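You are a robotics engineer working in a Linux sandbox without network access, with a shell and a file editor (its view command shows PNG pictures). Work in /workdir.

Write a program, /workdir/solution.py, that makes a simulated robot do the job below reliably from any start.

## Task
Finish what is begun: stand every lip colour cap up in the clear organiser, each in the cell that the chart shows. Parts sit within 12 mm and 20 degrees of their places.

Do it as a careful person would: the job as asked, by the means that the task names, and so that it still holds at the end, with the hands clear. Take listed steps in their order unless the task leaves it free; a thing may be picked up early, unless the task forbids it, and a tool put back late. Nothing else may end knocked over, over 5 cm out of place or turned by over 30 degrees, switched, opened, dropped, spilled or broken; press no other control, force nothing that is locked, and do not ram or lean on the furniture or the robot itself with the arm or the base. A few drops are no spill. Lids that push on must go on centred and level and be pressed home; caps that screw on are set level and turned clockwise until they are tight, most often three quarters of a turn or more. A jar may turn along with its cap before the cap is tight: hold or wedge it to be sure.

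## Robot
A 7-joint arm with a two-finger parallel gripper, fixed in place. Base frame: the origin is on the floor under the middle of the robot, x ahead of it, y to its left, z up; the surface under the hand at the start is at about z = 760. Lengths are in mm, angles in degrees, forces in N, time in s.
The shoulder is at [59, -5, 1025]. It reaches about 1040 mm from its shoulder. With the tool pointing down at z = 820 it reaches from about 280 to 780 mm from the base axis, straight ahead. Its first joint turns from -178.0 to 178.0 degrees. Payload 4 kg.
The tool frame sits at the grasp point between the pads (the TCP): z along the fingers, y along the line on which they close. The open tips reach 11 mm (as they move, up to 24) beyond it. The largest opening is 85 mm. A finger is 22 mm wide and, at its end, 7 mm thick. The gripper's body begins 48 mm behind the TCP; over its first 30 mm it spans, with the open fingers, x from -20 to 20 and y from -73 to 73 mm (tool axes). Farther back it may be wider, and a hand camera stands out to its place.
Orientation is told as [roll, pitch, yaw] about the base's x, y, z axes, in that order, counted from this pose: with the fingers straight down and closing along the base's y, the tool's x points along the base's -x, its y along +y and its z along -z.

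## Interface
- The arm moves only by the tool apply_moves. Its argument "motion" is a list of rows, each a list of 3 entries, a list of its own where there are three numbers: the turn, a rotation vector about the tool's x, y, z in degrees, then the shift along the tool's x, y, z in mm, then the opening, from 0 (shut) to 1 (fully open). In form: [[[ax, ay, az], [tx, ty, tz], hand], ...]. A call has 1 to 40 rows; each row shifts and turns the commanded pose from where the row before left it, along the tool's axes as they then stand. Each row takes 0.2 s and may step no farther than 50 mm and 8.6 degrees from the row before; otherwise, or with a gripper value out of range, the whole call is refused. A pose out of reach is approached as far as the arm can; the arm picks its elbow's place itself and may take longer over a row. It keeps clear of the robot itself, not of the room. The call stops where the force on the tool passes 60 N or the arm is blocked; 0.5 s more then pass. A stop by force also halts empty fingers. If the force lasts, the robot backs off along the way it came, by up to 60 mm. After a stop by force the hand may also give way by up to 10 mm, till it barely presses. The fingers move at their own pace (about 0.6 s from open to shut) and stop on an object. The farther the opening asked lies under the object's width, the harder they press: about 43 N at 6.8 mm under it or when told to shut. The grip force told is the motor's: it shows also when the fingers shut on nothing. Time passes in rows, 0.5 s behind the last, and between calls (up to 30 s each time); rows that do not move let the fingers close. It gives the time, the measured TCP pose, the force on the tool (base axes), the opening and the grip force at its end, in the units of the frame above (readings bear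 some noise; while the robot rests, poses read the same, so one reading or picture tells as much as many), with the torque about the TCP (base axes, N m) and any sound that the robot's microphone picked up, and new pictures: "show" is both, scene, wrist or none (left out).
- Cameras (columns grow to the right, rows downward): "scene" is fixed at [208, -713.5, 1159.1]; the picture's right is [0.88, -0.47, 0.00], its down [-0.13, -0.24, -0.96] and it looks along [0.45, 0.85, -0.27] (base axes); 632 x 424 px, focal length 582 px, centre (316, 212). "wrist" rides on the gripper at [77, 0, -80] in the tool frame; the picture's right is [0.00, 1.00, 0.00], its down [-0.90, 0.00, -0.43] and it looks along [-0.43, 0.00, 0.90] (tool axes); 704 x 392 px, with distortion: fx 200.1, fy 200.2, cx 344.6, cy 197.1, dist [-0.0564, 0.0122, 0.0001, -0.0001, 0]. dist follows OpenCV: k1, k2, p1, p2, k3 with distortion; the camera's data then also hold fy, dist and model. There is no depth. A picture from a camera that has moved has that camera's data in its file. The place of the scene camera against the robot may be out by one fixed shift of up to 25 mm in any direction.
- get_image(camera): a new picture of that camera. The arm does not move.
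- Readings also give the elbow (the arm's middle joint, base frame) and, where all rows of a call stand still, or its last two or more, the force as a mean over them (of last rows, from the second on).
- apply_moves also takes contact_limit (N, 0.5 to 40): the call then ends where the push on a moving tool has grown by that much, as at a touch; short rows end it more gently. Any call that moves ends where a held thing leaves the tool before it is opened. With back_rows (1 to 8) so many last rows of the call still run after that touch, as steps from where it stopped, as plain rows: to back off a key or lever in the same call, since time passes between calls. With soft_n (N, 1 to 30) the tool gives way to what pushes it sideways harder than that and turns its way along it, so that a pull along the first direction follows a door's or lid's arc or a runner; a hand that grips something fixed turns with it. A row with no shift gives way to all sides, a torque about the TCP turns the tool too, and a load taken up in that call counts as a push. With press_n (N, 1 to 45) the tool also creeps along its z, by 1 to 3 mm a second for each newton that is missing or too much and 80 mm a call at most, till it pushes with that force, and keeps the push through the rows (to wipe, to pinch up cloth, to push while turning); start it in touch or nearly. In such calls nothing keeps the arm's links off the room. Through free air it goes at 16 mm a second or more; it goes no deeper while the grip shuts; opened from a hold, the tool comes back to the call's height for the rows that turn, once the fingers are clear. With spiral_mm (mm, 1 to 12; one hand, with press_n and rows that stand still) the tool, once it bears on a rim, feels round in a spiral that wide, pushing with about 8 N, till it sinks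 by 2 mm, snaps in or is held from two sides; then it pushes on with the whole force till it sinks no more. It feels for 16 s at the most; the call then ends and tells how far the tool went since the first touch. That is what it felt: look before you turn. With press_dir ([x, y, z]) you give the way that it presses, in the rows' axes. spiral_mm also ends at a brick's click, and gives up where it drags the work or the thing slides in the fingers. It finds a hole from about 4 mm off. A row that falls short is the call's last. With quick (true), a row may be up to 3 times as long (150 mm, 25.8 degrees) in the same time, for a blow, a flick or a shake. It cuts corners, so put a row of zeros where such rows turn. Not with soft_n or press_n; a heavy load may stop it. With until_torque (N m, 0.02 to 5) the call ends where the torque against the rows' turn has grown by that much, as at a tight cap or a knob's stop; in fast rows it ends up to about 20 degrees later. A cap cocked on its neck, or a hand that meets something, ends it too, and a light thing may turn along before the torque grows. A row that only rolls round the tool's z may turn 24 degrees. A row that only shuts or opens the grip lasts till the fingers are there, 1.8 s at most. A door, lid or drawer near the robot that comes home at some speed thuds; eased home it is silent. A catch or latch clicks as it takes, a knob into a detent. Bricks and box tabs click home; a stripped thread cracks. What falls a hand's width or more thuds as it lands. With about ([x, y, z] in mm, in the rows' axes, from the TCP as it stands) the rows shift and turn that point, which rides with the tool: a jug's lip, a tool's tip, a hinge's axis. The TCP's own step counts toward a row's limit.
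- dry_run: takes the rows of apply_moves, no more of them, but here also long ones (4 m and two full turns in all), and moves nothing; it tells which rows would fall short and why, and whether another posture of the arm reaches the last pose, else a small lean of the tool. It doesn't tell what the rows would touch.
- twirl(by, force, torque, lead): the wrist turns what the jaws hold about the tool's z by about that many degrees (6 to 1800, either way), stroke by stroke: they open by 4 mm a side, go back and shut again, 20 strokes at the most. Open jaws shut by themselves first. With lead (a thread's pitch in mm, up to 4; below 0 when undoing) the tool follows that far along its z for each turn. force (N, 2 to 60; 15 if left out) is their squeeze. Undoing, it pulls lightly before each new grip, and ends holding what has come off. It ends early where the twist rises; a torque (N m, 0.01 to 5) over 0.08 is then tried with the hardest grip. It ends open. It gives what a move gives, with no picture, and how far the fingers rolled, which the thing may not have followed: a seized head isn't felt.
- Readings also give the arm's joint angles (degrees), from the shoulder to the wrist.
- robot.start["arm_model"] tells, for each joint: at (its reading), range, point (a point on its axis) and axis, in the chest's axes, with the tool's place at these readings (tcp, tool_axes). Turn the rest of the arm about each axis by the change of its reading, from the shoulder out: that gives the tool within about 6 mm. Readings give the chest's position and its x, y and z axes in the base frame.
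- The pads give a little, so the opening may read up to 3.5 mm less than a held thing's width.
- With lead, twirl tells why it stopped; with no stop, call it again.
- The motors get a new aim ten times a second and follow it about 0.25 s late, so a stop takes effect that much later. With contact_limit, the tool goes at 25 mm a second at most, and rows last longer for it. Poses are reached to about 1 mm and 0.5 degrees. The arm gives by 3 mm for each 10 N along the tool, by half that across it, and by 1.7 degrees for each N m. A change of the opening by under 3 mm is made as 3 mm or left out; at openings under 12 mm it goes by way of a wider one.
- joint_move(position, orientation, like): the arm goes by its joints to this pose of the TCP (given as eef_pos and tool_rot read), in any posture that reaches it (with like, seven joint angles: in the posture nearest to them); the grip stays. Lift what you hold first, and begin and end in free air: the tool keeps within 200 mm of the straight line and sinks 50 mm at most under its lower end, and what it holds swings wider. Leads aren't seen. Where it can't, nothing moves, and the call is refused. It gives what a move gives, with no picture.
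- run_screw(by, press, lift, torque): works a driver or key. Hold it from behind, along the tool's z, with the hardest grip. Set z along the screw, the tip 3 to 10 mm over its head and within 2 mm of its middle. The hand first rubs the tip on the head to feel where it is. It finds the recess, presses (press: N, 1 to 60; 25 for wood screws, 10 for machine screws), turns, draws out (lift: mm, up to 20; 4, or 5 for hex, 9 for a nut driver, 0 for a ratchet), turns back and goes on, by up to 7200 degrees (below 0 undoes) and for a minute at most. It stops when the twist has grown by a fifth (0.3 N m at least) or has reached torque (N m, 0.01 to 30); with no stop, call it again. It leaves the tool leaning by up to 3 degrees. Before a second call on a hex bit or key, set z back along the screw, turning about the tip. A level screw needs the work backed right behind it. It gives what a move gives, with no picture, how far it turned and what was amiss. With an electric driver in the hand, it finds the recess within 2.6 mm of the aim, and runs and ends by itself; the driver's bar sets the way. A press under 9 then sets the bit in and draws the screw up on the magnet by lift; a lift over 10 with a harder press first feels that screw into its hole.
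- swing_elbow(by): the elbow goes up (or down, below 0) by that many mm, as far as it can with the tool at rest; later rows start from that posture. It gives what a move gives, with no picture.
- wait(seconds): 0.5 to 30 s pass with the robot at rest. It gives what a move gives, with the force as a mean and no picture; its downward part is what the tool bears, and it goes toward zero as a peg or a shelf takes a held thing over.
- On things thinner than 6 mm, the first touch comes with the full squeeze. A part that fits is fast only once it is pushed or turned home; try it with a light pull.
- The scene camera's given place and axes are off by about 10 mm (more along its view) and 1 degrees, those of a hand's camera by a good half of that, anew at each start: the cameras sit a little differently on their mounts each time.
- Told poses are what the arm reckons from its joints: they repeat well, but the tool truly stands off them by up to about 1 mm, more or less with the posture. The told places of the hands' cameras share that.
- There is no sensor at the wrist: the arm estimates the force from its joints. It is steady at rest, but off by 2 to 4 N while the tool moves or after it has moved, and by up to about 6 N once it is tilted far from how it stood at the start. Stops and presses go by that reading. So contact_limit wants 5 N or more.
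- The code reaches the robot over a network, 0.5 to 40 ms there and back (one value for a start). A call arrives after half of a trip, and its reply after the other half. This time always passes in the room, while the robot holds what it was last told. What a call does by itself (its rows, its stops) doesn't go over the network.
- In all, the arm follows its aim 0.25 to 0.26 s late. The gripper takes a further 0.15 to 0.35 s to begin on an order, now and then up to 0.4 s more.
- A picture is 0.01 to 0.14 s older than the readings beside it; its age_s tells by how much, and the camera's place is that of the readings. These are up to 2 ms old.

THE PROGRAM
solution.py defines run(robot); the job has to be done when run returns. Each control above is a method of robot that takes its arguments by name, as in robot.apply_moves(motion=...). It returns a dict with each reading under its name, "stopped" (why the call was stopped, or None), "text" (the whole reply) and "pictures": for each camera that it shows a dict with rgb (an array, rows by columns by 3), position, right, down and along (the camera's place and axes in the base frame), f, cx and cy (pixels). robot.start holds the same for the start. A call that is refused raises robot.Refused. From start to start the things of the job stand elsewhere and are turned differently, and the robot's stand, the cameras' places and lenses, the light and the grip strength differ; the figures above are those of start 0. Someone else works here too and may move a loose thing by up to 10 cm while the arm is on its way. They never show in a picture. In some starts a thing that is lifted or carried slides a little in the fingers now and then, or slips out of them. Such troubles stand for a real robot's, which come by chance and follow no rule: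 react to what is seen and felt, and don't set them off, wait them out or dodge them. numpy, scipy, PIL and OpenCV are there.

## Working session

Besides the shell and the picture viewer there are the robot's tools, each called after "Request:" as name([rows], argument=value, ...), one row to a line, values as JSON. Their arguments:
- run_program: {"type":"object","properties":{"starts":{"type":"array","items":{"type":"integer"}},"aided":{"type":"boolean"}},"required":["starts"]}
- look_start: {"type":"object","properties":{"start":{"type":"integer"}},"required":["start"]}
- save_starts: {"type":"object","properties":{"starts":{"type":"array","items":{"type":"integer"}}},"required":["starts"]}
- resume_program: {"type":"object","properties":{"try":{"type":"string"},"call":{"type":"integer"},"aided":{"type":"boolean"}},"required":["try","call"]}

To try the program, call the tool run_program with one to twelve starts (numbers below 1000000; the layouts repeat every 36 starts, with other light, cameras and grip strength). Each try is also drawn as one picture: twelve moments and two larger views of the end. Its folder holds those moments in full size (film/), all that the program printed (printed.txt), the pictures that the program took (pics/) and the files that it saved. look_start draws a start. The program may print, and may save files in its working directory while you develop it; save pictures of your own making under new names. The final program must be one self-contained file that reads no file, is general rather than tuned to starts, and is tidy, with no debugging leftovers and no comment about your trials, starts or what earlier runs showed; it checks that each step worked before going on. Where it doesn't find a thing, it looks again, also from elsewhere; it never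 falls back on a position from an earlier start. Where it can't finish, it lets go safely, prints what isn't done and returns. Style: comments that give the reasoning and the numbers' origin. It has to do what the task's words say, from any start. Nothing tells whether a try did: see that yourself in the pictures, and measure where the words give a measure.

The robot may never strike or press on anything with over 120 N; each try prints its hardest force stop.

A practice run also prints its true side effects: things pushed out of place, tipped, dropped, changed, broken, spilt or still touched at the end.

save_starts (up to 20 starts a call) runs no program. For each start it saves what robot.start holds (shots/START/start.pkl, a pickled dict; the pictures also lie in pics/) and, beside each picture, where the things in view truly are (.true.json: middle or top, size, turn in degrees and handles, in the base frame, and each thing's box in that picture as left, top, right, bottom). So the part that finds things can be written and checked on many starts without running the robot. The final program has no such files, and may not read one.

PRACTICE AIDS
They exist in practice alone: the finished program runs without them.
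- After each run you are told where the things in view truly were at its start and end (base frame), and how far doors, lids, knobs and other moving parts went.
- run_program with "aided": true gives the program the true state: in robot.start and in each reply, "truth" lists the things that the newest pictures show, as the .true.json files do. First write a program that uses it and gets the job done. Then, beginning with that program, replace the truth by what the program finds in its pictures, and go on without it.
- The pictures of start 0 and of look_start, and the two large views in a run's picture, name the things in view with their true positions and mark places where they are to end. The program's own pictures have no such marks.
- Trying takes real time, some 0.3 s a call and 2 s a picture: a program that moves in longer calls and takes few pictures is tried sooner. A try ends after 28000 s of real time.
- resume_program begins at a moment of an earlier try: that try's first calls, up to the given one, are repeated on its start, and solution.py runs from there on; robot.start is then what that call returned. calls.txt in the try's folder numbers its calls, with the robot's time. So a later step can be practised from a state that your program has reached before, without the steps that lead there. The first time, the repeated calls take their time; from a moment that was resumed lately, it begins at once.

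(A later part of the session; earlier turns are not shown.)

```bash
cd /workdir; cat src/a_head.py src/b_geometry.py src/c_hand.py src/d_camera.py
```

```text
"""Stand every lip colour cap up in its cell of the clear organiser.

Only the hand camera is used. A survey of the table finds the organiser by its rims and each lying tube by its size
and colours. The tubes are then done from the back row to the front. A tube is gripped low from behind its cap, so
that tilting the hand stands it up, and is lowered into its cell by touch. One that has no room for that grip is first
carried to a free spot. The opening, the force and close pictures check each step; whenever one of them disagrees,
the table is surveyed again.

Lengths are in mm, angles in degrees and forces in N, in the robot's base frame unless said otherwise.
"""
import collections
import functools
import itertools
import math
from dataclasses import dataclass, replace
from typing import NamedTuple

import cv2
import numpy as np
from scipy.ndimage import distance_transform_edt, gaussian_filter1d, map_coordinates
from scipy.optimize import least_squares, milp
from scipy.spatial.transform import Rotation

TABLE = 760.0
UP = np.array([0.0, 0.0, 1.0])
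# ---------------------------------------------------------------- poses and the arm

FINGERS_DOWN = np.diag([-1.0, 1.0, -1.0])       # the tool's axes at roll, pitch, yaw = 0
UPPER_ARM, FOREARM, WRIST_TO_TCP = 420.8, 314.4, 309.5      # distances between the points of the arm's model
JOINT_LIMITS = np.array([175, 126, 175, 145, 175, 117, 175])


def turn(axis, degrees):
    """Rotation matrix (or a stack of them) about 'x', 'y' or 'z'."""
    angle = np.radians(degrees)
    i = "xyz".index(axis)
    j, k = (i + 1) % 3, (i + 2) % 3
    matrix = np.zeros(np.shape(angle) + (3, 3))
    matrix[..., i, i] = 1
    matrix[..., j, j] = matrix[..., k, k] = np.cos(angle)
    matrix[..., k, j] = np.sin(angle)
    matrix[..., j, k] = -np.sin(angle)
    return matrix


def level(heading):
    """Horizontal unit vector with this heading."""
    return turn("z", heading)[..., 0]


def bearing(vector):
    return math.degrees(math.atan2(vector[1], vector[0]))


def wrap(angle):
    return (angle + 180) % 360 - 180


def unit(vector):
    return vector / np.linalg.norm(vector, axis=-1, keepdims=True)


def attitude(yaw, pitch=0.0, roll=0.0):
    """Tool axes: at yaw 0 the camera is on the robot's side, pitch > 0 swings the fingers toward the camera's
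    side, and roll leans the hand about the level line between the pads."""
    return turn("z", yaw) @ turn("x", roll) @ turn("y", pitch) @ FINGERS_DOWN


@dataclass
class Pose:
    at: np.ndarray
    axes: np.ndarray

    @staticmethod
    def read(reply):
        axes = Rotation.from_euler("xyz", reply["tool_rot"], degrees=True).as_matrix() @ FINGERS_DOWN
        return Pose(np.array(reply["eef_pos"], float), axes)

    def to_base(self, points):
        return points @ self.axes.T + self.at

    def to_own(self, points):
        return (points - self.at) @ self.axes

    def moved(self, shift):
        return Pose(self.at + shift, self.axes)

    def steps_to(self, other, distance, degrees):
        """Evenly spaced poses on the straight way to the other one, at most this far apart, without the first."""
        twist = Rotation.from_matrix(self.axes.T @ other.axes).as_rotvec(degrees=True)
        count = math.ceil(max(math.dist(self.at, other.at) / distance, np.linalg.norm(twist) / degrees, 0.1))
        return [Pose(self.at + part * (other.at - self.at),
                     self.axes @ Rotation.from_rotvec(part * twist, degrees=True).as_matrix())
                for part in np.arange(1, count + 1) / count]

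    def near(self, other, distance, degrees):
        cosine = ((self.axes * other.axes).sum() - 1) / 2
        return math.dist(self.at, other.at) < distance and cosine > math.cos(math.radians(degrees))


class Arm:
    """Shoulder, elbow and wrist as ideal ball, hinge and ball. That is true to about 2 degrees: enough to choose
    a posture, which the robot then solves exactly."""

    def __init__(self, start):
        points = np.array(start["arm_model"]["point"])
        self.shoulder = np.array(start["chest position"]) + [points[0, 0], points[0, 1], points[1, 2]]

    def forward(self, joints):
        """The tool's pose, the elbow and the wrist at these joint angles."""
        upper = turn("z", joints[0]) @ turn("y", joints[1])
        lower = upper @ turn("z", -joints[2]) @ turn("y", joints[3])
        tool = lower @ turn("z", -joints[4]) @ turn("y", joints[5]) @ turn("z", 180 - joints[6])
        elbow = self.shoulder + UPPER_ARM * upper[:, 2]
        wrist = elbow + FOREARM * lower[:, 2]
        return Pose(wrist + WRIST_TO_TCP * tool[:, 2], tool), elbow, wrist

    def posture(self, pose, near=None):
        """(joint angles, awkwardness) of the plainest elbow-up posture at this pose; None where there is none
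        that leaves the joints 6 degrees of play."""
        reach = pose.at - WRIST_TO_TCP * pose.axes[:, 2] - self.shoulder
        span = np.linalg.norm(reach)
        if not 260 < span < 722:        # the elbow bends from 142 down to 22 degrees
            return None
        along = reach / span
        top = unit(UP - along * along[2])
        swivel = np.arange(-40, 41, 4.0)
        out = np.outer(np.cos(np.radians(swivel)), top) + np.outer(np.sin(np.radians(swivel)), np.cross(along, top))
        ahead = (UPPER_ARM ** 2 - FOREARM ** 2 + span ** 2) / (2 * span)
        elbow = ahead * along + math.sqrt(UPPER_ARM ** 2 - ahead ** 2) * out
        side = np.where(elbow[:, :2] @ reach[:2] < 0, -1, 1)        # the upper arm may lean backward
        j1 = np.degrees(np.arctan2(side * elbow[:, 1], side * elbow[:, 0]))
        j2 = side * np.degrees(np.arccos(elbow[:, 2] / UPPER_ARM))
        upper = turn("z", j1) @ turn("y", j2)
        forearm = np.einsum("nji,nj->ni", upper, (reach - elbow) / FOREARM)
        j3 = -np.degrees(np.arctan2(forearm[:, 1], forearm[:, 0]))
        j4 = np.degrees(np.arccos(forearm[:, 2]))
        rest = (upper @ turn("z", -j3) @ turn("y", j4)).transpose(0, 2, 1) @ pose.axes
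        options = []
        for flip in (1, -1):
            j5 = -np.degrees(np.arctan2(flip * rest[:, 1, 2], flip * rest[:, 0, 2]))
            j6 = flip * np.degrees(np.arccos(np.clip(rest[:, 2, 2], -1, 1)))
            j7 = wrap(180 - np.degrees(np.arctan2(flip * rest[:, 2, 1], -flip * rest[:, 2, 0])))
            options.append(np.stack([j1, j2, j3, j4, j5, j6, j7], axis=1))
        options = np.concatenate(options)
        play = (JOINT_LIMITS - abs(options))[:, [0, 1, 2, 4, 5, 6]].min(axis=1)
        cost = (np.tile(swivel, 2) / 25) ** 2 + (options[:, 4] / 90) ** 2 + (np.maximum(0, 25 - play) / 12) ** 2
        cost[play < 6] = np.inf
        travel = 0 if near is None else abs(options - near).max(axis=1) / 150
        best = np.argmin(cost + travel)
        return (options[best], cost[best]) if np.isfinite(cost[best]) else None

    def follow(self, joints, pose):
        """The posture at this pose that is nearest to these joint angles: about where a slide takes the arm."""

        def misfit(angles):
            there = self.forward(angles)[0]
            return np.r_[there.at - pose.at, 200 * (there.axes - pose.axes).ravel(), 0.2 * (angles - joints)]

        return least_squares(misfit, joints, bounds=(-JOINT_LIMITS - 5, JOINT_LIMITS + 5), ftol=0.01).x

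    def within_reach(self, pose):
        """The pose, if need be with the hand leaning back toward the shoulder; None if even that is too far."""
        for lean in (0, 10, 20, 30):
            tilt = Rotation.from_rotvec(lean * level(bearing(pose.at) - 90), degrees=True).as_matrix()
            if self.posture(leaning := Pose(pose.at, tilt @ pose.axes)):
                return leaning
        return None
# ---------------------------------------------------------------- the shape of the hand

PAD_HALF_WIDTH, PAD_THICKNESS = 11.0, 7.5


def tip_reach(opening):
    """How far the finger tips reach beyond the TCP: each finger swings on a 57.5 mm link, so 10.5 mm when open
    and 24 mm when nearly shut."""
    return math.sqrt(57.5 ** 2 - (opening / 2 - 5.7) ** 2) - 33.6


def prism(outline, half_width, spacing):
    """Points on the walls of a body with this (y, z) outline that spans x = +-half_width."""
    outline = np.array(outline, float)
    rim = np.concatenate([np.linspace(a, b, max(1, round(np.linalg.norm(b - a) / spacing)), endpoint=False)
                          for a, b in zip(outline, np.roll(outline, -1, axis=0))])
    layers = np.linspace(-half_width, half_width, max(3, round(2 * half_width / spacing) + 1))
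    return np.array([[x, y, z] for x in layers for y, z in rim])


def link(a, b, radius):
    """Outline of a bar with round ends between two pivots."""
    arc = radius * level(bearing(b - a) + np.linspace(-90, 90, 5))[:, :2]
    return np.concatenate([b + arc, a - arc])


@functools.lru_cache(maxsize=None)
def finger_parts(opening):
    """Surface points (tool frame) of each convex part of both fingers at this whole opening, pads first.
    The linkage was measured in the hand camera's pictures."""
    y, z = opening / 2, tip_reach(opening)
    knuckle_root, driver_root = np.array([13.2, -78.0]), np.array([30.6, -84.0])
    knuckle = np.array([y + 7.5, z - 44.5])
    heel = knuckle + [18.0, -6.5]
    driver = driver_root + 31.7 * level(bearing(knuckle - knuckle_root) - 56.7)[:2]
    back = y + PAD_THICKNESS
    half = [prism([[y, z], [back, z], [back, z - 37.5], [y, z - 37.5]], PAD_HALF_WIDTH, 3.7),
            prism([[back, z - 6], [y + 11, z - 8], [y + 13.4, z - 15], [y + 13.4, z - 41], [back, z - 41]], 6.7, 5),
            prism(link(knuckle, heel, 6), 6.7, 7), prism(link(heel, driver, 6), 12, 8),
            prism(link(driver_root, driver, 7), 12, 12), prism(link(knuckle_root, knuckle, 6.5), 19.5, 10)]
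    return [part * [1, side, 1] for part in half for side in (1, -1)]


def drum(radius, front, back):
    return np.array([radius * level(a) + z * UP for a in range(0, 360, 20) for z in np.arange(front, back, -15)])


PALM = prism([[-14, -48.5], [14, -48.5], [38, -72], [38, -90], [-38, -90], [-38, -72]], 20, 10)
# The gripper's base, the arm's last link, the plug opposite the camera, and the camera on its bracket.
HAND_BODY = np.concatenate([
    PALM, drum(39, -82, -140), drum(48, -140, -350),
    prism([[-16, -98], [16, -98], [16, -145], [-16, -145]], 12.5, 12) + [-42.5, 0, 0],
    prism([[-26, -70], [26, -70], [26, -135], [-26, -135]], 28, 14) + [85, 0, 0]])


def hand_points(opening):
    return np.concatenate(finger_parts(round(opening)) + [HAND_BODY])
# ---------------------------------------------------------------- the hand camera

# Where the camera nominally sits in the tool frame; the axes are the picture's right, down and along.
NOMINAL_MOUNT = Pose(np.array([77.1, 0.0, -80.6]), turn("y", -25.49) @ turn("z", 90))

# Straight edges of the outline of the open gripper's +y half (tool frame, from - to), ordered so that the
# background lies on the same side of each. They were measured in the hand camera's pictures.
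FINGER_EDGES = np.array([
    [[9.52, -43.67, 8.75], [9.54, -48.60, 8.76]], [[-5.65, -42.55, 10.48], [6.62, -42.56, 10.48]],
    [[-10.99, -42.53, -24.60], [-10.99, -42.55, 4.85]], [[6.67, -55.90, -6.80], [6.67, -56.04, -21.80]],
    [[11.76, -73.70, -42.36], [11.76, -71.07, -63.28]], [[6.52, -61.90, -31.55], [6.52, -66.46, -33.22]],
    [[9.62, -8.44, -48.71], [9.63, -14.52, -48.69]], [[9.62, -0.97, -50.56], [9.62, -6.66, -49.03]],
    [[16.85, -39.73, -55.67], [16.85, -35.74, -60.37]]])


class View:
    """A picture of the hand camera, with the tool's pose, the opening and the held tube at that moment."""

    def __init__(self, picture, tool, opening, mount, held=None):
        self.rgb = picture["rgb"].astype(np.float32)
        self.grey = self.rgb.mean(axis=2)
        self.focal = np.array([picture["f"], picture["fy"]])
        self.centre = np.array([picture["cx"], picture["cy"]]) - 0.5        # told from a pixel's corner
        self.distortion = picture["dist"]
        self.tool, self.opening, self.held = tool, opening, held
        self.mount_at(mount)

    def mount_at(self, mount):
        self.camera = Pose(self.tool.to_base(mount.at), self.tool.axes @ mount.axes)

    def project(self, points):
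        """Pixels (column, row) of base-frame points; far outside the picture for those that it can't show."""
        x, y, depth = np.moveaxis(self.camera.to_own(points), -1, 0)
        x, y = x / np.maximum(depth, 1), y / np.maximum(depth, 1)
        r2 = np.minimum(x * x + y * y, 6)       # the picture's corners lie at 5; beyond, the polynomial is void
        k1, k2, p1, p2, _ = self.distortion
        gain = 1 + r2 * (k1 + r2 * k2)
        lens = np.stack([x * gain + 2 * p1 * x * y + p2 * (r2 + 2 * x * x),
                         y * gain + p1 * (r2 + 2 * y * y) + 2 * p2 * x * y], axis=-1)
        return lens * self.focal + self.centre

    def inside(self, pixels):
        return ((pixels > 3) & (pixels < np.array(self.grey.shape[::-1]) - 4)).all(axis=-1)

    def silhouette(self, bodies, grow):
        """Mask of convex bodies, each given by points in the base frame, grown by some pixels."""
        mask = np.zeros(self.grey.shape, np.uint8)
        for points in bodies:
            pixels = np.clip(self.project(points), -2000, 2000).round().astype(np.int32)
            cv2.fillConvexPoly(mask, cv2.convexHull(pixels), 1)
        return cv2.dilate(mask, np.ones((2 * grow + 1, 2 * grow + 1), np.uint8)) > 0

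    def open_sky(self):
        """1 where neither the gripper nor what it holds hides the scene, else 0."""
        return self.past_hand([self.held.surface()] if self.held else [])

    def past_hand(self, bodies):
        """1 where neither the gripper nor these bodies (tool frame) hide the scene, else 0."""
        parts = finger_parts(round(self.opening)) + [PALM] + bodies
        mask = ~self.silhouette([self.tool.to_base(part) for part in parts], grow=2)
        mask[:2] = mask[-2:] = mask[:, :2] = mask[:, -2:] = False
        return mask.astype(np.float32)

    def tones(self):
        """Per pixel: lightness, redness and yellowness against the bare table near it (see tones_of). That takes
        out the exposure, the colour cast and the light's fall-off toward the wall."""
        logs = np.log(cv2.resize(self.rgb, None, fx=0.25, fy=0.25, interpolation=cv2.INTER_AREA) + 1)
        lightness = logs.mean(axis=2)
        tint = logs - lightness[..., None]
        slope = np.hypot(*np.gradient(lightness))
        table = (slope < 0.03) & (self.open_sky[2::4, 2::4] > 0) & (abs(tint).max(axis=2) < 0.15)
        table[0, 0] = True
        cast = np.median(tint[table], axis=0)
        table &= abs(tint - cast).max(axis=2) < 0.04
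        field = np.full_like(lightness, np.median(lightness[table]) if table.any() else 0)
        for tolerance in (0.6, 0.25):
            weight = (table & (abs(lightness - field) < tolerance)).astype(np.float32)
            field = field + cv2.GaussianBlur(weight * (lightness - field), (0, 0), 9) / (
                cv2.GaussianBlur(weight, (0, 0), 9) + 0.01)
        return tones_of(self.rgb / cv2.resize(np.exp(field[..., None] + cast), self.grey.shape[::-1]))


def tones_of(colours):
    """Log lightness, redness and yellowness of colours given as fractions of the table's. The added 0.25 keeps
    the grain of dark things small."""
    red, green, blue = np.moveaxis(np.log((colours + 0.25) / 1.25), -1, 0)
    return np.stack([(red + green + blue) / 3, red - green, green - blue], axis=-1).astype(np.float32)


def sample(image, pixels):
    """The image at pixels of any array shape, interpolated."""
    flat = pixels.reshape(-1, 2).astype(np.float32)
    rows = np.resize(flat, (-(-len(flat) // 1024), 1024, 2))        # OpenCV limits the side of a map
    values = cv2.remap(image, rows, None, cv2.INTER_LINEAR, borderMode=cv2.BORDER_REPLICATE)
    return values.reshape((-1,) + image.shape[2:])[:len(flat)].reshape(pixels.shape[:-1] + image.shape[2:])


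def across(view, points, directions):
    """Pixels of points on lines in space, and the lines' unit normals in the picture."""
    pixels = view.project(points)
    tangent = unit(view.project(points + 0.2 * unit(directions)) - pixels + 1e-9)
    return pixels, np.stack([-tangent[..., 1], tangent[..., 0]], axis=-1)


def strongest(grey, pixels, normals, reach, order):
    """Within reach (pixels) along each normal: where the picture brightens fastest (order 1) or has its
    brightest thin line (order 2), to a fraction of a pixel, and how strongly; 0 where there is no such peak."""
    steps = np.arange(-reach - 3, reach + 3.01, 0.25)
    tangents = normals[:, ::-1] * [1, -1]
    grid = pixels[:, None, None] + normals[:, None, None] * steps[:, None, None]
    grid = grid + tangents[:, None, None] * np.array([[-1.0], [0.0], [1.0]])
    profile = map_coordinates(grey, [grid[..., 1], grid[..., 0]], order=3, mode="nearest").mean(axis=2)
    response = gaussian_filter1d(profile, 3.2, axis=1, order=order, truncate=6) * (4 if order == 1 else -16)
    peak = 12 + response[:, 12:-12].argmax(axis=1)
    before, at, after = (response[np.arange(len(peak)), peak + k] for k in (-1, 0, 1))
    offset = steps[peak] + 0.125 * (before - after) / np.minimum(before - 2 * at + after, -1e-9)
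    is_peak = (at > before) & (at > after)
    return pixels + normals * np.where(is_peak, offset, 0)[:, None], np.where(is_peak, at, 0)


def calibrate_mount(views):
    """The camera's true place on the hand, from the open fingers' outline in several pictures of the table.
    It sits up to about 12 mm and 0.8 degrees off the nominal one, far more than a cell forgives."""
    # The gripper is the only thing that is dark in all the pictures.
    grey = np.sort([view.grey for view in views], axis=0)[-3:].mean(axis=0)
    view = View({"rgb": grey[..., None], "f": views[0].focal[0], "fy": views[0].focal[1],
                 "cx": views[0].centre[0] + 0.5, "cy": views[0].centre[1] + 0.5, "dist": views[0].distortion},
                Pose(np.zeros(3), np.eye(3)), 85, NOMINAL_MOUNT)
    edges = np.concatenate([FINGER_EDGES, FINGER_EDGES[:, ::-1] * [1, -1, 1]])
    directions = np.repeat(edges[:, 1] - edges[:, 0], 8, axis=0)
    points = np.linspace(edges[:, 0], edges[:, 1], 8, axis=1).reshape(-1, 3)

    def mount(error):
        axes = NOMINAL_MOUNT.axes @ Rotation.from_rotvec(error[3:6], degrees=True).as_matrix()
        return Pose(NOMINAL_MOUNT.to_base(error[:3]), axes)

    shifts = 1.2 * np.array(list(itertools.product(range(-15, 16), repeat=3)))
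    normals = across(view, points, directions)[1][1::3]
    pixels = view.project(points[1::3] - (shifts @ NOMINAL_MOUNT.axes.T)[:, None])
    log_grey = np.log(grey + 10)
    contrast = sample(log_grey, pixels + 3 * normals) - sample(log_grey, pixels - 3 * normals)
    contrast = np.where(view.inside(pixels), np.minimum(contrast, 0.8), 0.4)       # the palm may be out of frame
    error = np.r_[shifts[contrast.mean(axis=1).argmax()], 0, 0, 0, 0]
    for reach in (5, 3, 2):
        view.mount_at(mount(error))
        pixels, normals = across(view, points, directions)
        found, strength = strongest(grey, pixels, normals, reach, order=1)
        good = (strength > 0.06 * np.median(grey)) & view.inside(pixels)

        def misfit(error):      # the seventh number is how far blur widens the outline; the tail is the prior
            view.mount_at(mount(error))
            gaps = ((view.project(points) - found) * normals).sum(axis=1) + error[6]
            return np.r_[gaps[good], error * [0.03, 0.03, 0.03, 0.4, 0.4, 0.4, 0.5]]

        error = least_squares(misfit, error, loss="soft_l1", f_scale=0.3).x
    if good.sum() < max(50, 0.8 * view.inside(pixels).sum()) or np.median(abs(misfit(error))) > 0.4:
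        return None
    return mount(error)
```

```bash
cd /workdir; cat dev/e_tubes.tpl
```

```text
# ---------------------------------------------------------------- the lip colours

class Kind:
    """One lip colour: its size, and its colours from the foot to the top of the cap."""

    def __init__(self, name, width, faces, bands, square=False):
        self.name, self.width, self.square = name, width, square
        self.radius = width / 2
        ends, colours = zip(*(band.split(":") for band in bands.split()))
        self.length = float(ends[-1])
        self.faces = self.tones_from(faces.split())
        fine = np.arange(0, self.length, 0.25)
        blurred = gaussian_filter1d(self.tones_from(colours)[np.searchsorted(np.array(ends, float), fine)], 4, axis=0)
        self.stations = np.linspace(2, self.length - 2, round(self.length / 2))
        self.tones = blurred[(self.stations * 4).astype(int)]

    @staticmethod
    def tones_from(colours):
        return tones_of(np.array([list(bytes.fromhex(colour)) for colour in colours]) / 128)


#KINDS


@dataclass
class Tube:
    kind: Kind
    foot: np.ndarray        # the middle of its lower end
    axis: np.ndarray        # unit vector from the foot to the cap

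    def at(self, distance):
        return self.foot + np.multiply.outer(distance, self.axis)

    @property
    def top(self):
        return self.at(self.kind.length)

    @property
    def middle(self):
        return self.at(self.kind.length / 2)

    @property
    def lean(self):
        return math.degrees(math.acos(min(1, self.axis[2])))

    def seen_from(self, pose):
        """The tube in the base frame, if it is given in the frame of this pose."""
        return Tube(self.kind, pose.to_base(self.foot), pose.axes @ self.axis)

    def relative_to(self, pose):
        return Tube(self.kind, pose.to_own(self.foot), self.axis @ pose.axes)

    def sides(self):
        """Two unit vectors across the tube; the first is level, or along y for a standing one."""
        side = unit(np.cross(UP, self.axis) if abs(self.axis[2]) < 0.7 else np.cross(self.axis, level(0)))
        return side, np.cross(self.axis, side)

    def surface(self, start=0.0):
        """Points on its flank, from this far over the foot to the top."""
        side, over = self.sides()
        ring = level(np.arange(0, 360, 45))[:, :2]
        ring = self.kind.radius * (ring.round() if self.kind.square else ring) @ [side, over]
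        return (self.at(np.linspace(start, self.kind.length, 12))[:, None] + ring).reshape(-1, 3)

    def distance(self, points):
        """Signed distance of points from the tube's surface."""
        offset = points - self.middle
        side, over = (abs(offset @ vector) for vector in self.sides())
        radial = (np.maximum(side, over) if self.kind.square else np.hypot(side, over)) - self.kind.radius
        axial = abs(offset @ self.axis) - self.kind.length / 2
        return np.minimum(np.maximum(radial, axial), 0) + np.hypot(np.maximum(radial, 0), np.maximum(axial, 0))


def nearest(tubes, points, distance=Tube.distance):
    """Distance of each point from the nearest of the tubes; anything over 30 mm counts as 30."""
    flat = points.reshape(-1, 3)
    result = np.full(len(flat), 30.0)
    for tube in tubes:
        close = np.flatnonzero((abs(flat - tube.middle) < abs(tube.axis) * tube.kind.length / 2 + 42).all(axis=1))
        if len(close):
            result[close] = np.minimum(result[close], distance(tube, flat[close]))
    return result.reshape(points.shape[:-1])


def lying(kind, x, y, heading):
    """The tube on the table with its middle at x, y and its cap toward the heading."""
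    axis = level(heading)
    return Tube(kind, np.array([x, y, TABLE + kind.radius]) - axis * kind.length / 2, axis)


TONE_SPREAD = np.array([0.11, 0.035, 0.035])      # how far a tube's tones scatter between pictures
OUTLINE_WEIGHT = 0.35       # makes a clear outline, about 1.5 strong, count half as much as perfect colours


def likeness(differences):
    """1 for equal tones, falling toward 0; a print or a glint costs no more than any other mismatch."""
    return 1 / (1 + ((differences / TONE_SPREAD) ** 2).sum(axis=-1) / 6)


def look_along(view, kind, feet, axes, visible):
    """What a picture shows where the tube would be, for many guessed poses. Returns the tones and the visibility
    of three groups of spots: across each station (out, in, three in the middle, in, out), at each end (in, out)
    and on each end face (two near its rim, where the black lipstick's ends differ)."""
    to_camera = view.camera.at - feet
    along = (to_camera * axes).sum(axis=1, keepdims=True)
    facing = unit(to_camera - along * axes)
    side = np.cross(axes, facing)
    half = np.full((len(feet), 1), kind.radius)
    if kind.square:
        half = half * np.where(abs(axes[:, 2:]) < 0.1, abs(facing[:, 2:]) + abs(side[:, 2:]), 1)
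    step = max(0.9, 1.1 * np.linalg.norm(to_camera[0]) / view.focal[0])       # a little over a pixel
    lateral = half * [-1, -1, -0.45, 0, 0.45, 1, 1] + step * np.array([-1, 1, 0, 0, 0, -1, 1])
    rise = kind.radius * np.array([0, 0, 0.89, 1, 0.89, 0, 0])
    section = lateral[..., None] * side[:, None] + rise[:, None] * facing[:, None]
    body = (feet[:, None] + kind.stations[:, None] * axes[:, None])[:, :, None] + section[:, None]
    centres = feet[:, None] + np.array([[0], [kind.length]]) * axes[:, None]
    outward = np.array([[-1], [1]]) * axes[:, None]
    shown = (unit(view.camera.at - centres) * outward).sum(axis=-1)       # > 0 where the end face is in sight
    # The outline of an end is its far rim where the face shows, else its near rim.
    rims = centres - 0.85 * kind.radius * np.sign(shown)[..., None] * facing[:, None]
    stride = (step / np.sqrt(1.01 - shown ** 2))[..., None] * outward
    ends = np.stack([rims - stride, rims + stride], axis=2)
    faces = centres[:, :, None] + np.array([[-0.7], [0.7]]) * kind.radius * side[:, None, None]
    pixels = [view.project(points) for points in (body, ends, faces)]
    tones = [sample(view.tones, spots) for spots in pixels]
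    seen = [sample(visible, spots) for spots in pixels]
    seen[2] = seen[2] * np.clip((shown - 0.25) * 4, 0, 1)[..., None]
    return tones, seen


def evidence(view, kind, feet, axes, visible):
    """How well each guessed pose explains the picture: summed colour likeness and summed outline strength, each
    followed by the weight of its spots that are in sight."""
    (body, ends, faces), (body_seen, ends_seen, faces_seen) = look_along(view, kind, feet, axes, visible)
    seen = body_seen[:, :, 2:5].min(axis=2)
    differences = body[:, :, 2:5].mean(axis=2) - kind.tones
    # Shade darkens a tube as a whole, so most of the common difference in lightness is forgiven.
    shade = (np.clip(differences[..., 0], -0.25, 0.25) * seen).sum(axis=1) / (seen.sum(axis=1) + 1e-6)
    differences[..., 0] -= 0.7 * shade[:, None]
    colour = (likeness(differences) * seen).sum(axis=1)
    colour += (likeness((faces - kind.faces[:, None]) / 2) * faces_seen).sum(axis=(1, 2))

    def contrast(a, b):
        return np.log1p(np.linalg.norm((a - b) * [1, 1.5, 1.5], axis=-1) / 0.12)

    # An edge whose inner side is unlike the tube's middle is rather a neighbour's, beyond a dark gap.
    outer, inner, middle = body[:, :, [0, 6]], body[:, :, [1, 5]], body[:, :, [2, 4]]
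    sides = (contrast(outer, inner) - 0.5 * contrast(inner, middle) + 0.3) * body_seen[:, :, [0, 6]]
    caps = contrast(ends[:, :, 0], ends[:, :, 1]) * ends_seen.min(axis=2)
    outline = sides.mean(axis=2).sum(axis=1) + 4 * caps.sum(axis=1)
    outline_seen = np.maximum(body_seen[:, :, [0, 6]].mean(axis=2).sum(axis=1), 4 * ends_seen.min(axis=2).sum(axis=1))
    return colour, seen.sum(axis=1) + faces_seen.sum(axis=(1, 2)), outline, outline_seen


def rate(sights, kind, feet, axes):
    """Mean colour likeness, mean outline strength and the share in sight, over several (view, visible) pairs."""
    colour, weight, outline, edges = sum(np.array(evidence(view, kind, feet, axes, mask)) for view, mask in sights)
    return colour / (weight + 2), outline / (np.maximum(weight, edges) + 2), weight / len(kind.stations)


class Match(NamedTuple):
    """A fitted tube with its rating."""
    tube: Tube
    colour: float
    outline: float
    share: float

    @property
    def score(self):
        return self.colour + OUTLINE_WEIGHT * self.outline


def fit(sights, kind, poses, guesses, steps, rounds=3, pull=0.0):
    """Pattern search from the best of the guesses, which poses() turns into feet and axes: try every combination of
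    one step down, none or up, and halve the steps when none wins. Straying from zero costs pull for each unit."""

    def best_of(guesses):
        colour, outline, _ = rate(sights, kind, *poses(guesses))
        return (colour + OUTLINE_WEIGHT * outline - pull * np.linalg.norm(guesses, axis=1)).argmax()

    guesses = np.array(list(guesses), float)
    best, steps = guesses[best_of(guesses)], np.array(steps, float)
    pattern = np.array(list(itertools.product((0, -1, 1), repeat=len(best))))
    for _ in range(4 * rounds):
        winner = best_of(best + pattern * steps)
        best = best + pattern[winner] * steps
        if winner == 0:
            steps, rounds = steps / 2, rounds - 1
        if rounds == 0:
            break
    feet, axes = poses(best[None])
    return Match(Tube(kind, feet[0], axes[0]), *(value[0] for value in rate(sights, kind, feet, axes)))


def fit_lying(sights, tube, reach=0.0, rounds=3):
    """The lying tube's best pose within about reach of this one."""
    kind, heading, side = tube.kind, bearing(tube.axis), tube.sides()[0]

    def poses(guesses):     # along, across, turn
        axes = level(heading + guesses[:, 2])
        return tube.middle + guesses[:, :1] * tube.axis + guesses[:, 1:2] * side - axes * kind.length / 2, axes

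    count = int(reach / 1.5)
    shifts = 1.5 * np.arange(-count, count + 1)
    guesses = itertools.product(shifts[count % 2::2], shifts, (-6, -3, 0, 3, 6) if count else (0,))
    return fit(sights, kind, poses, guesses, (1.6, 1.2, 1.6), rounds)


def either_way(sights, tube, reach=0.0):
    """The better fit of the lying tube as it is and end for end."""
    return max((fit_lying(sights, guess, reach) for guess in (tube, Tube(tube.kind, tube.top, -tube.axis))),
               key=lambda match: match.score)


def fit_upright(sights, tube):
    """The best pose of a tube that stands in a cell, or leans in it as far as the walls allow."""

    def poses(guesses):     # lean toward x and toward y, about a point 12 mm up, and a shift of the whole
        axes = unit(np.c_[np.tan(np.radians(guesses[:, :2])), np.ones(len(guesses))])
        return tube.at(12) - 12 * axes + np.clip(guesses[:, 2:], -4, 4) @ np.eye(3)[:2], axes

    leans = np.arange(-24, 25, 4) * min(1, (24 - tube.kind.width) / 10)
    return fit(sights, tube.kind, poses, itertools.product(leans, leans, [0], [0]), (2, 2, 1.5, 1.5), 2, pull=0.004)


def has_rival(sights, tube, kinds):
    """Whether the lying tube is better explained as another of these kinds, or end for end."""
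    own = fit_lying(sights, tube)
    rivals = [fit_lying(sights, lying(kind, *tube.middle[:2], bearing(tube.axis) + flip), reach=3)
              for kind in kinds for flip in (0, 180) if abs(kind.length - tube.kind.length) < 15
              and (flip or kind is not tube.kind)]
    return any(rival.score > own.score + 0.02 and math.dist(rival.tube.middle, tube.middle) < 7 for rival in rivals)


def turned_in_hand(view):
    """If the tube that is held by its cap has plainly turned between the pads, its new pose in the tool frame.
    The cap's first 30 mm lie in the fingers' deep shade, and are left out."""
    tube, length, side = view.held.seen_from(view.tool), view.held.kind.length, view.tool.axes[:, 1]
    sights = [(view, view.past_hand([view.held.surface(length - 30)]))]

    def poses(guesses):     # droop and skew
        droop, skew = np.tan(np.radians(guesses)).T
        axes = unit(tube.axis + np.outer(droop, np.cross(side, tube.axis)) + np.outer(skew, side))
        return tube.at(length - 8) - (length - 8) * axes, axes

    unmoved = fit(sights, tube.kind, poses, [(0, 0)], (0, 0), rounds=1)
    best = fit(sights, tube.kind, poses, itertools.product(range(-39, 40, 3), range(-14, 15, 2)), (1.5, 1), pull=0.004)
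    # Clear shells and edges behind the tube draw the fit aside by up to 7 mm at the foot.
    if math.dist(best.tube.foot, tube.foot) > 8 or best.score > unmoved.score + 0.45:
        return best.tube.relative_to(view.tool)
    return None


def best_sights(sights, tube, count):
    """The nearest few of the (view, visible) pairs that show most of the tube."""
    spots = tube.at(np.linspace(0, tube.kind.length, 10))

    def badness(sight):
        view, visible = sight
        hidden = 1 - sample(visible, view.project(spots)).mean()
        return np.linalg.norm(view.camera.at - tube.middle) * (1 + 2 * hidden)

    return sorted(sights, key=badness)[:count]


# ---------------------------------------------------------------- finding the lip colours on the table

MAP_CORNER, MAP_CELL, MAP_SHAPE = np.array([156.0, -480.0]), 1.5, (556, 760)       # x to 990, y to 660


def map_points(height):
    cells = np.stack(np.indices(MAP_SHAPE), axis=-1)
    return np.concatenate([MAP_CORNER + MAP_CELL * cells, np.full(MAP_SHAPE + (1,), height)], axis=-1)


def map_pixels(points):
    return ((points[..., :2] - MAP_CORNER) / MAP_CELL)[..., ::-1]


def mosaic(sights):
    """Tones from above at the height of a lying tube: in each cell the median of the three nearest pictures, so
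    that what stands higher, and thus elsewhere in each picture, fades."""
    points = map_points(TABLE + 10)
    tones, distances = [], []
    for view, visible in sights:
        pixels = view.project(points)
        tones.append(sample(view.tones, pixels))
        distances.append(np.linalg.norm(points - view.camera.at, axis=-1) + 1e4 * (sample(visible, pixels) < 0.99))
    order = np.argsort(distances, axis=0)[:3]
    distances = np.take_along_axis(np.array(distances), order, axis=0)
    tones = np.take_along_axis(np.array(tones), order[..., None], axis=0)
    tones = np.where((distances > 1.6 * distances[0])[..., None], tones[0], tones)
    return np.median(tones, axis=0) * (distances[0] < 1e4)[..., None]


def opened(mask, width, least_area):
    """The map without its parts that are narrower than width (mm) or smaller than least_area (square mm)."""
    size = 2 * round(width / MAP_CELL / 2) + 1
    disc = cv2.getStructuringElement(cv2.MORPH_ELLIPSE, (size, size))
    mask = cv2.morphologyEx(mask.astype(np.uint8), cv2.MORPH_OPEN, disc)
    _, labels, stats, _ = cv2.connectedComponentsWithStats(mask)
    return (mask > 0) & (stats[labels, cv2.CC_STAT_AREA] * MAP_CELL ** 2 > least_area)


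def bare_table(tones):
    """Where the mosaic is plain and has the table's grey."""
    smooth = cv2.GaussianBlur(tones, (0, 0), 1.2)
    plain = np.hypot(*np.gradient(smooth[..., 0])) < 0.012
    return plain & (abs(smooth) < [0.3, 0.025, 0.025]).all(axis=-1) & tones.any(axis=-1)


def handicaps(open_table):
    """Map of what a lying tube's score loses for its place. The chart's prints and the table's edge can look like
    tubes, so whatever is not table and is larger than any heap (160 by 200 mm) is doubtful up to 10 mm outside it."""
    size = round(160 / MAP_CELL), round(200 / MAP_CELL)
    padded = np.pad(~open_table, 100, constant_values=True).astype(np.uint8)
    large = cv2.morphologyEx(padded, cv2.MORPH_OPEN, np.ones(size, np.uint8))[100:-100, 100:-100]
    doubtful = distance_transform_edt(large == 0) * MAP_CELL < 10
    void = distance_transform_edt(~open_table) * MAP_CELL > 70      # half of the widest heap
    return np.where(void, 1, 0.25 * doubtful).astype(np.float32)


def guesses_for(kinds, tones, handicap, count):
    """For each kind the most promising lying poses, from a sweep of its colours over the mosaic."""
    tones = cv2.GaussianBlur(tones, (0, 0), 1.0)
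    slopes = np.stack(np.gradient(tones * np.float32([1, 1.5, 1.5]), axis=(0, 1)), axis=-1)
    busy = cv2.blur(np.linalg.norm(slopes, axis=(2, 3)), (9, 9)) > 0.022
    busy &= handicap < 1
    busy[1::2] = busy[:, 1::2] = busy[:45] = busy[-45:] = busy[:, :45] = busy[:, -45:] = False
    cells = np.flatnonzero(busy)
    stations = np.arange(-60, 61, 3.0)
    spans = np.array([abs(stations) < kind.length / 2 - 1.5 for kind in kinds] * 2, np.float32)
    spans /= spans.sum(axis=1, keepdims=True)
    wanted = np.array([[np.interp(sign * stations + kind.length / 2, kind.stations, tone) for tone in kind.tones.T]
                       for sign in (1, -1) for kind in kinds], np.float32).transpose(0, 2, 1) / TONE_SPREAD
    weighted = (wanted * spans[..., None]).reshape(len(spans), -1).T.astype(np.float32)
    scaled = (tones / TONE_SPREAD).astype(np.float32).reshape(-1, 3)
    best = np.full((len(cells), len(kinds)), -np.inf)
    best_heading = np.zeros(best.shape)
    for heading in range(0, 180, 5):
        axis, side = level(heading)[:2], level(heading + 90)[:2]

        def line(offset):
            steps = ((stations[:, None] * axis + offset * side) / MAP_CELL).round().astype(int)
            return cells[:, None] + steps @ [MAP_SHAPE[1], 1]

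        found = scaled[line(0)]
        misfit = (found ** 2).sum(axis=2) @ spans.T + ((wanted ** 2).sum(axis=2) * spans).sum(axis=1)
        misfit -= 2 * found.reshape(len(cells), -1) @ weighted
        edges = np.log1p(np.linalg.norm(slopes @ side.astype(np.float32), axis=2) / 0.04).ravel()
        outline = np.minimum(edges[line(-7.5)] @ spans.T, edges[line(7.5)] @ spans.T)
        scores = 1 / (1 + misfit / 6) + OUTLINE_WEIGHT * outline - handicap.ravel()[cells, None]
        for flip, score in zip((0, 180), np.split(scores, 2, axis=1)):
            best_heading[score > best] = heading + flip
            best = np.maximum(best, score)
    places = map_points(0).reshape(-1, 3)[cells, :2]
    guesses = []
    for kind, score, headings in zip(kinds, best.T, best_heading.T):
        for _ in range(count):
            i = score.argmax()
            guesses.append(lying(kind, *places[i], headings[i]))
            score[np.linalg.norm(places - places[i], axis=1) < 12] = -np.inf
    return guesses


def find_tubes(sights, tones, handicap, kinds):
    """The set of lying tubes, one of each kind at most and none in another, that explains the pictures best."""
    options, worths = [], []
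    for guess in guesses_for(kinds, tones, handicap, 6) if kinds else ():
        near = best_sights(sights, guess, 3)
        tube, colour, outline, share = fit_lying(near, guess, rounds=1)
        if colour > 0.5:
            tube, colour, outline, share = either_way(near, tube)
        # A print on the chart can pass for a tube in one picture, but not in three from different places.
        worth = colour + OUTLINE_WEIGHT * min(outline, 0.9) - 0.75 - 0.2 * max(0, 2.6 - share)
        worth -= sample(handicap, map_pixels(tube.surface())).mean()
        if worth > 0:
            options.append(tube)
            worths.append(worth * tube.kind.length)
    if not options:
        return []
    cores = np.array([tube.at(np.linspace(6, tube.kind.length - 6, 15)) for tube in options])
    clash = np.array([tube.distance(cores).min(axis=1) < 1 for tube in options])
    clash |= np.array([[a.kind is b.kind for a in options] for b in options])
    pairs = np.eye(len(options))[np.argwhere(np.triu(clash | clash.T, 1))].sum(axis=1)
    chosen = milp(-np.array(worths), integrality=1, bounds=(0, 1), constraints=(pairs, 0, 1) if len(pairs) else None).x
    return [either_way(best_sights(sights, tube, 4), tube, 4.5).tube
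            for tube in itertools.compress(options, chosen > 0.5)]
```

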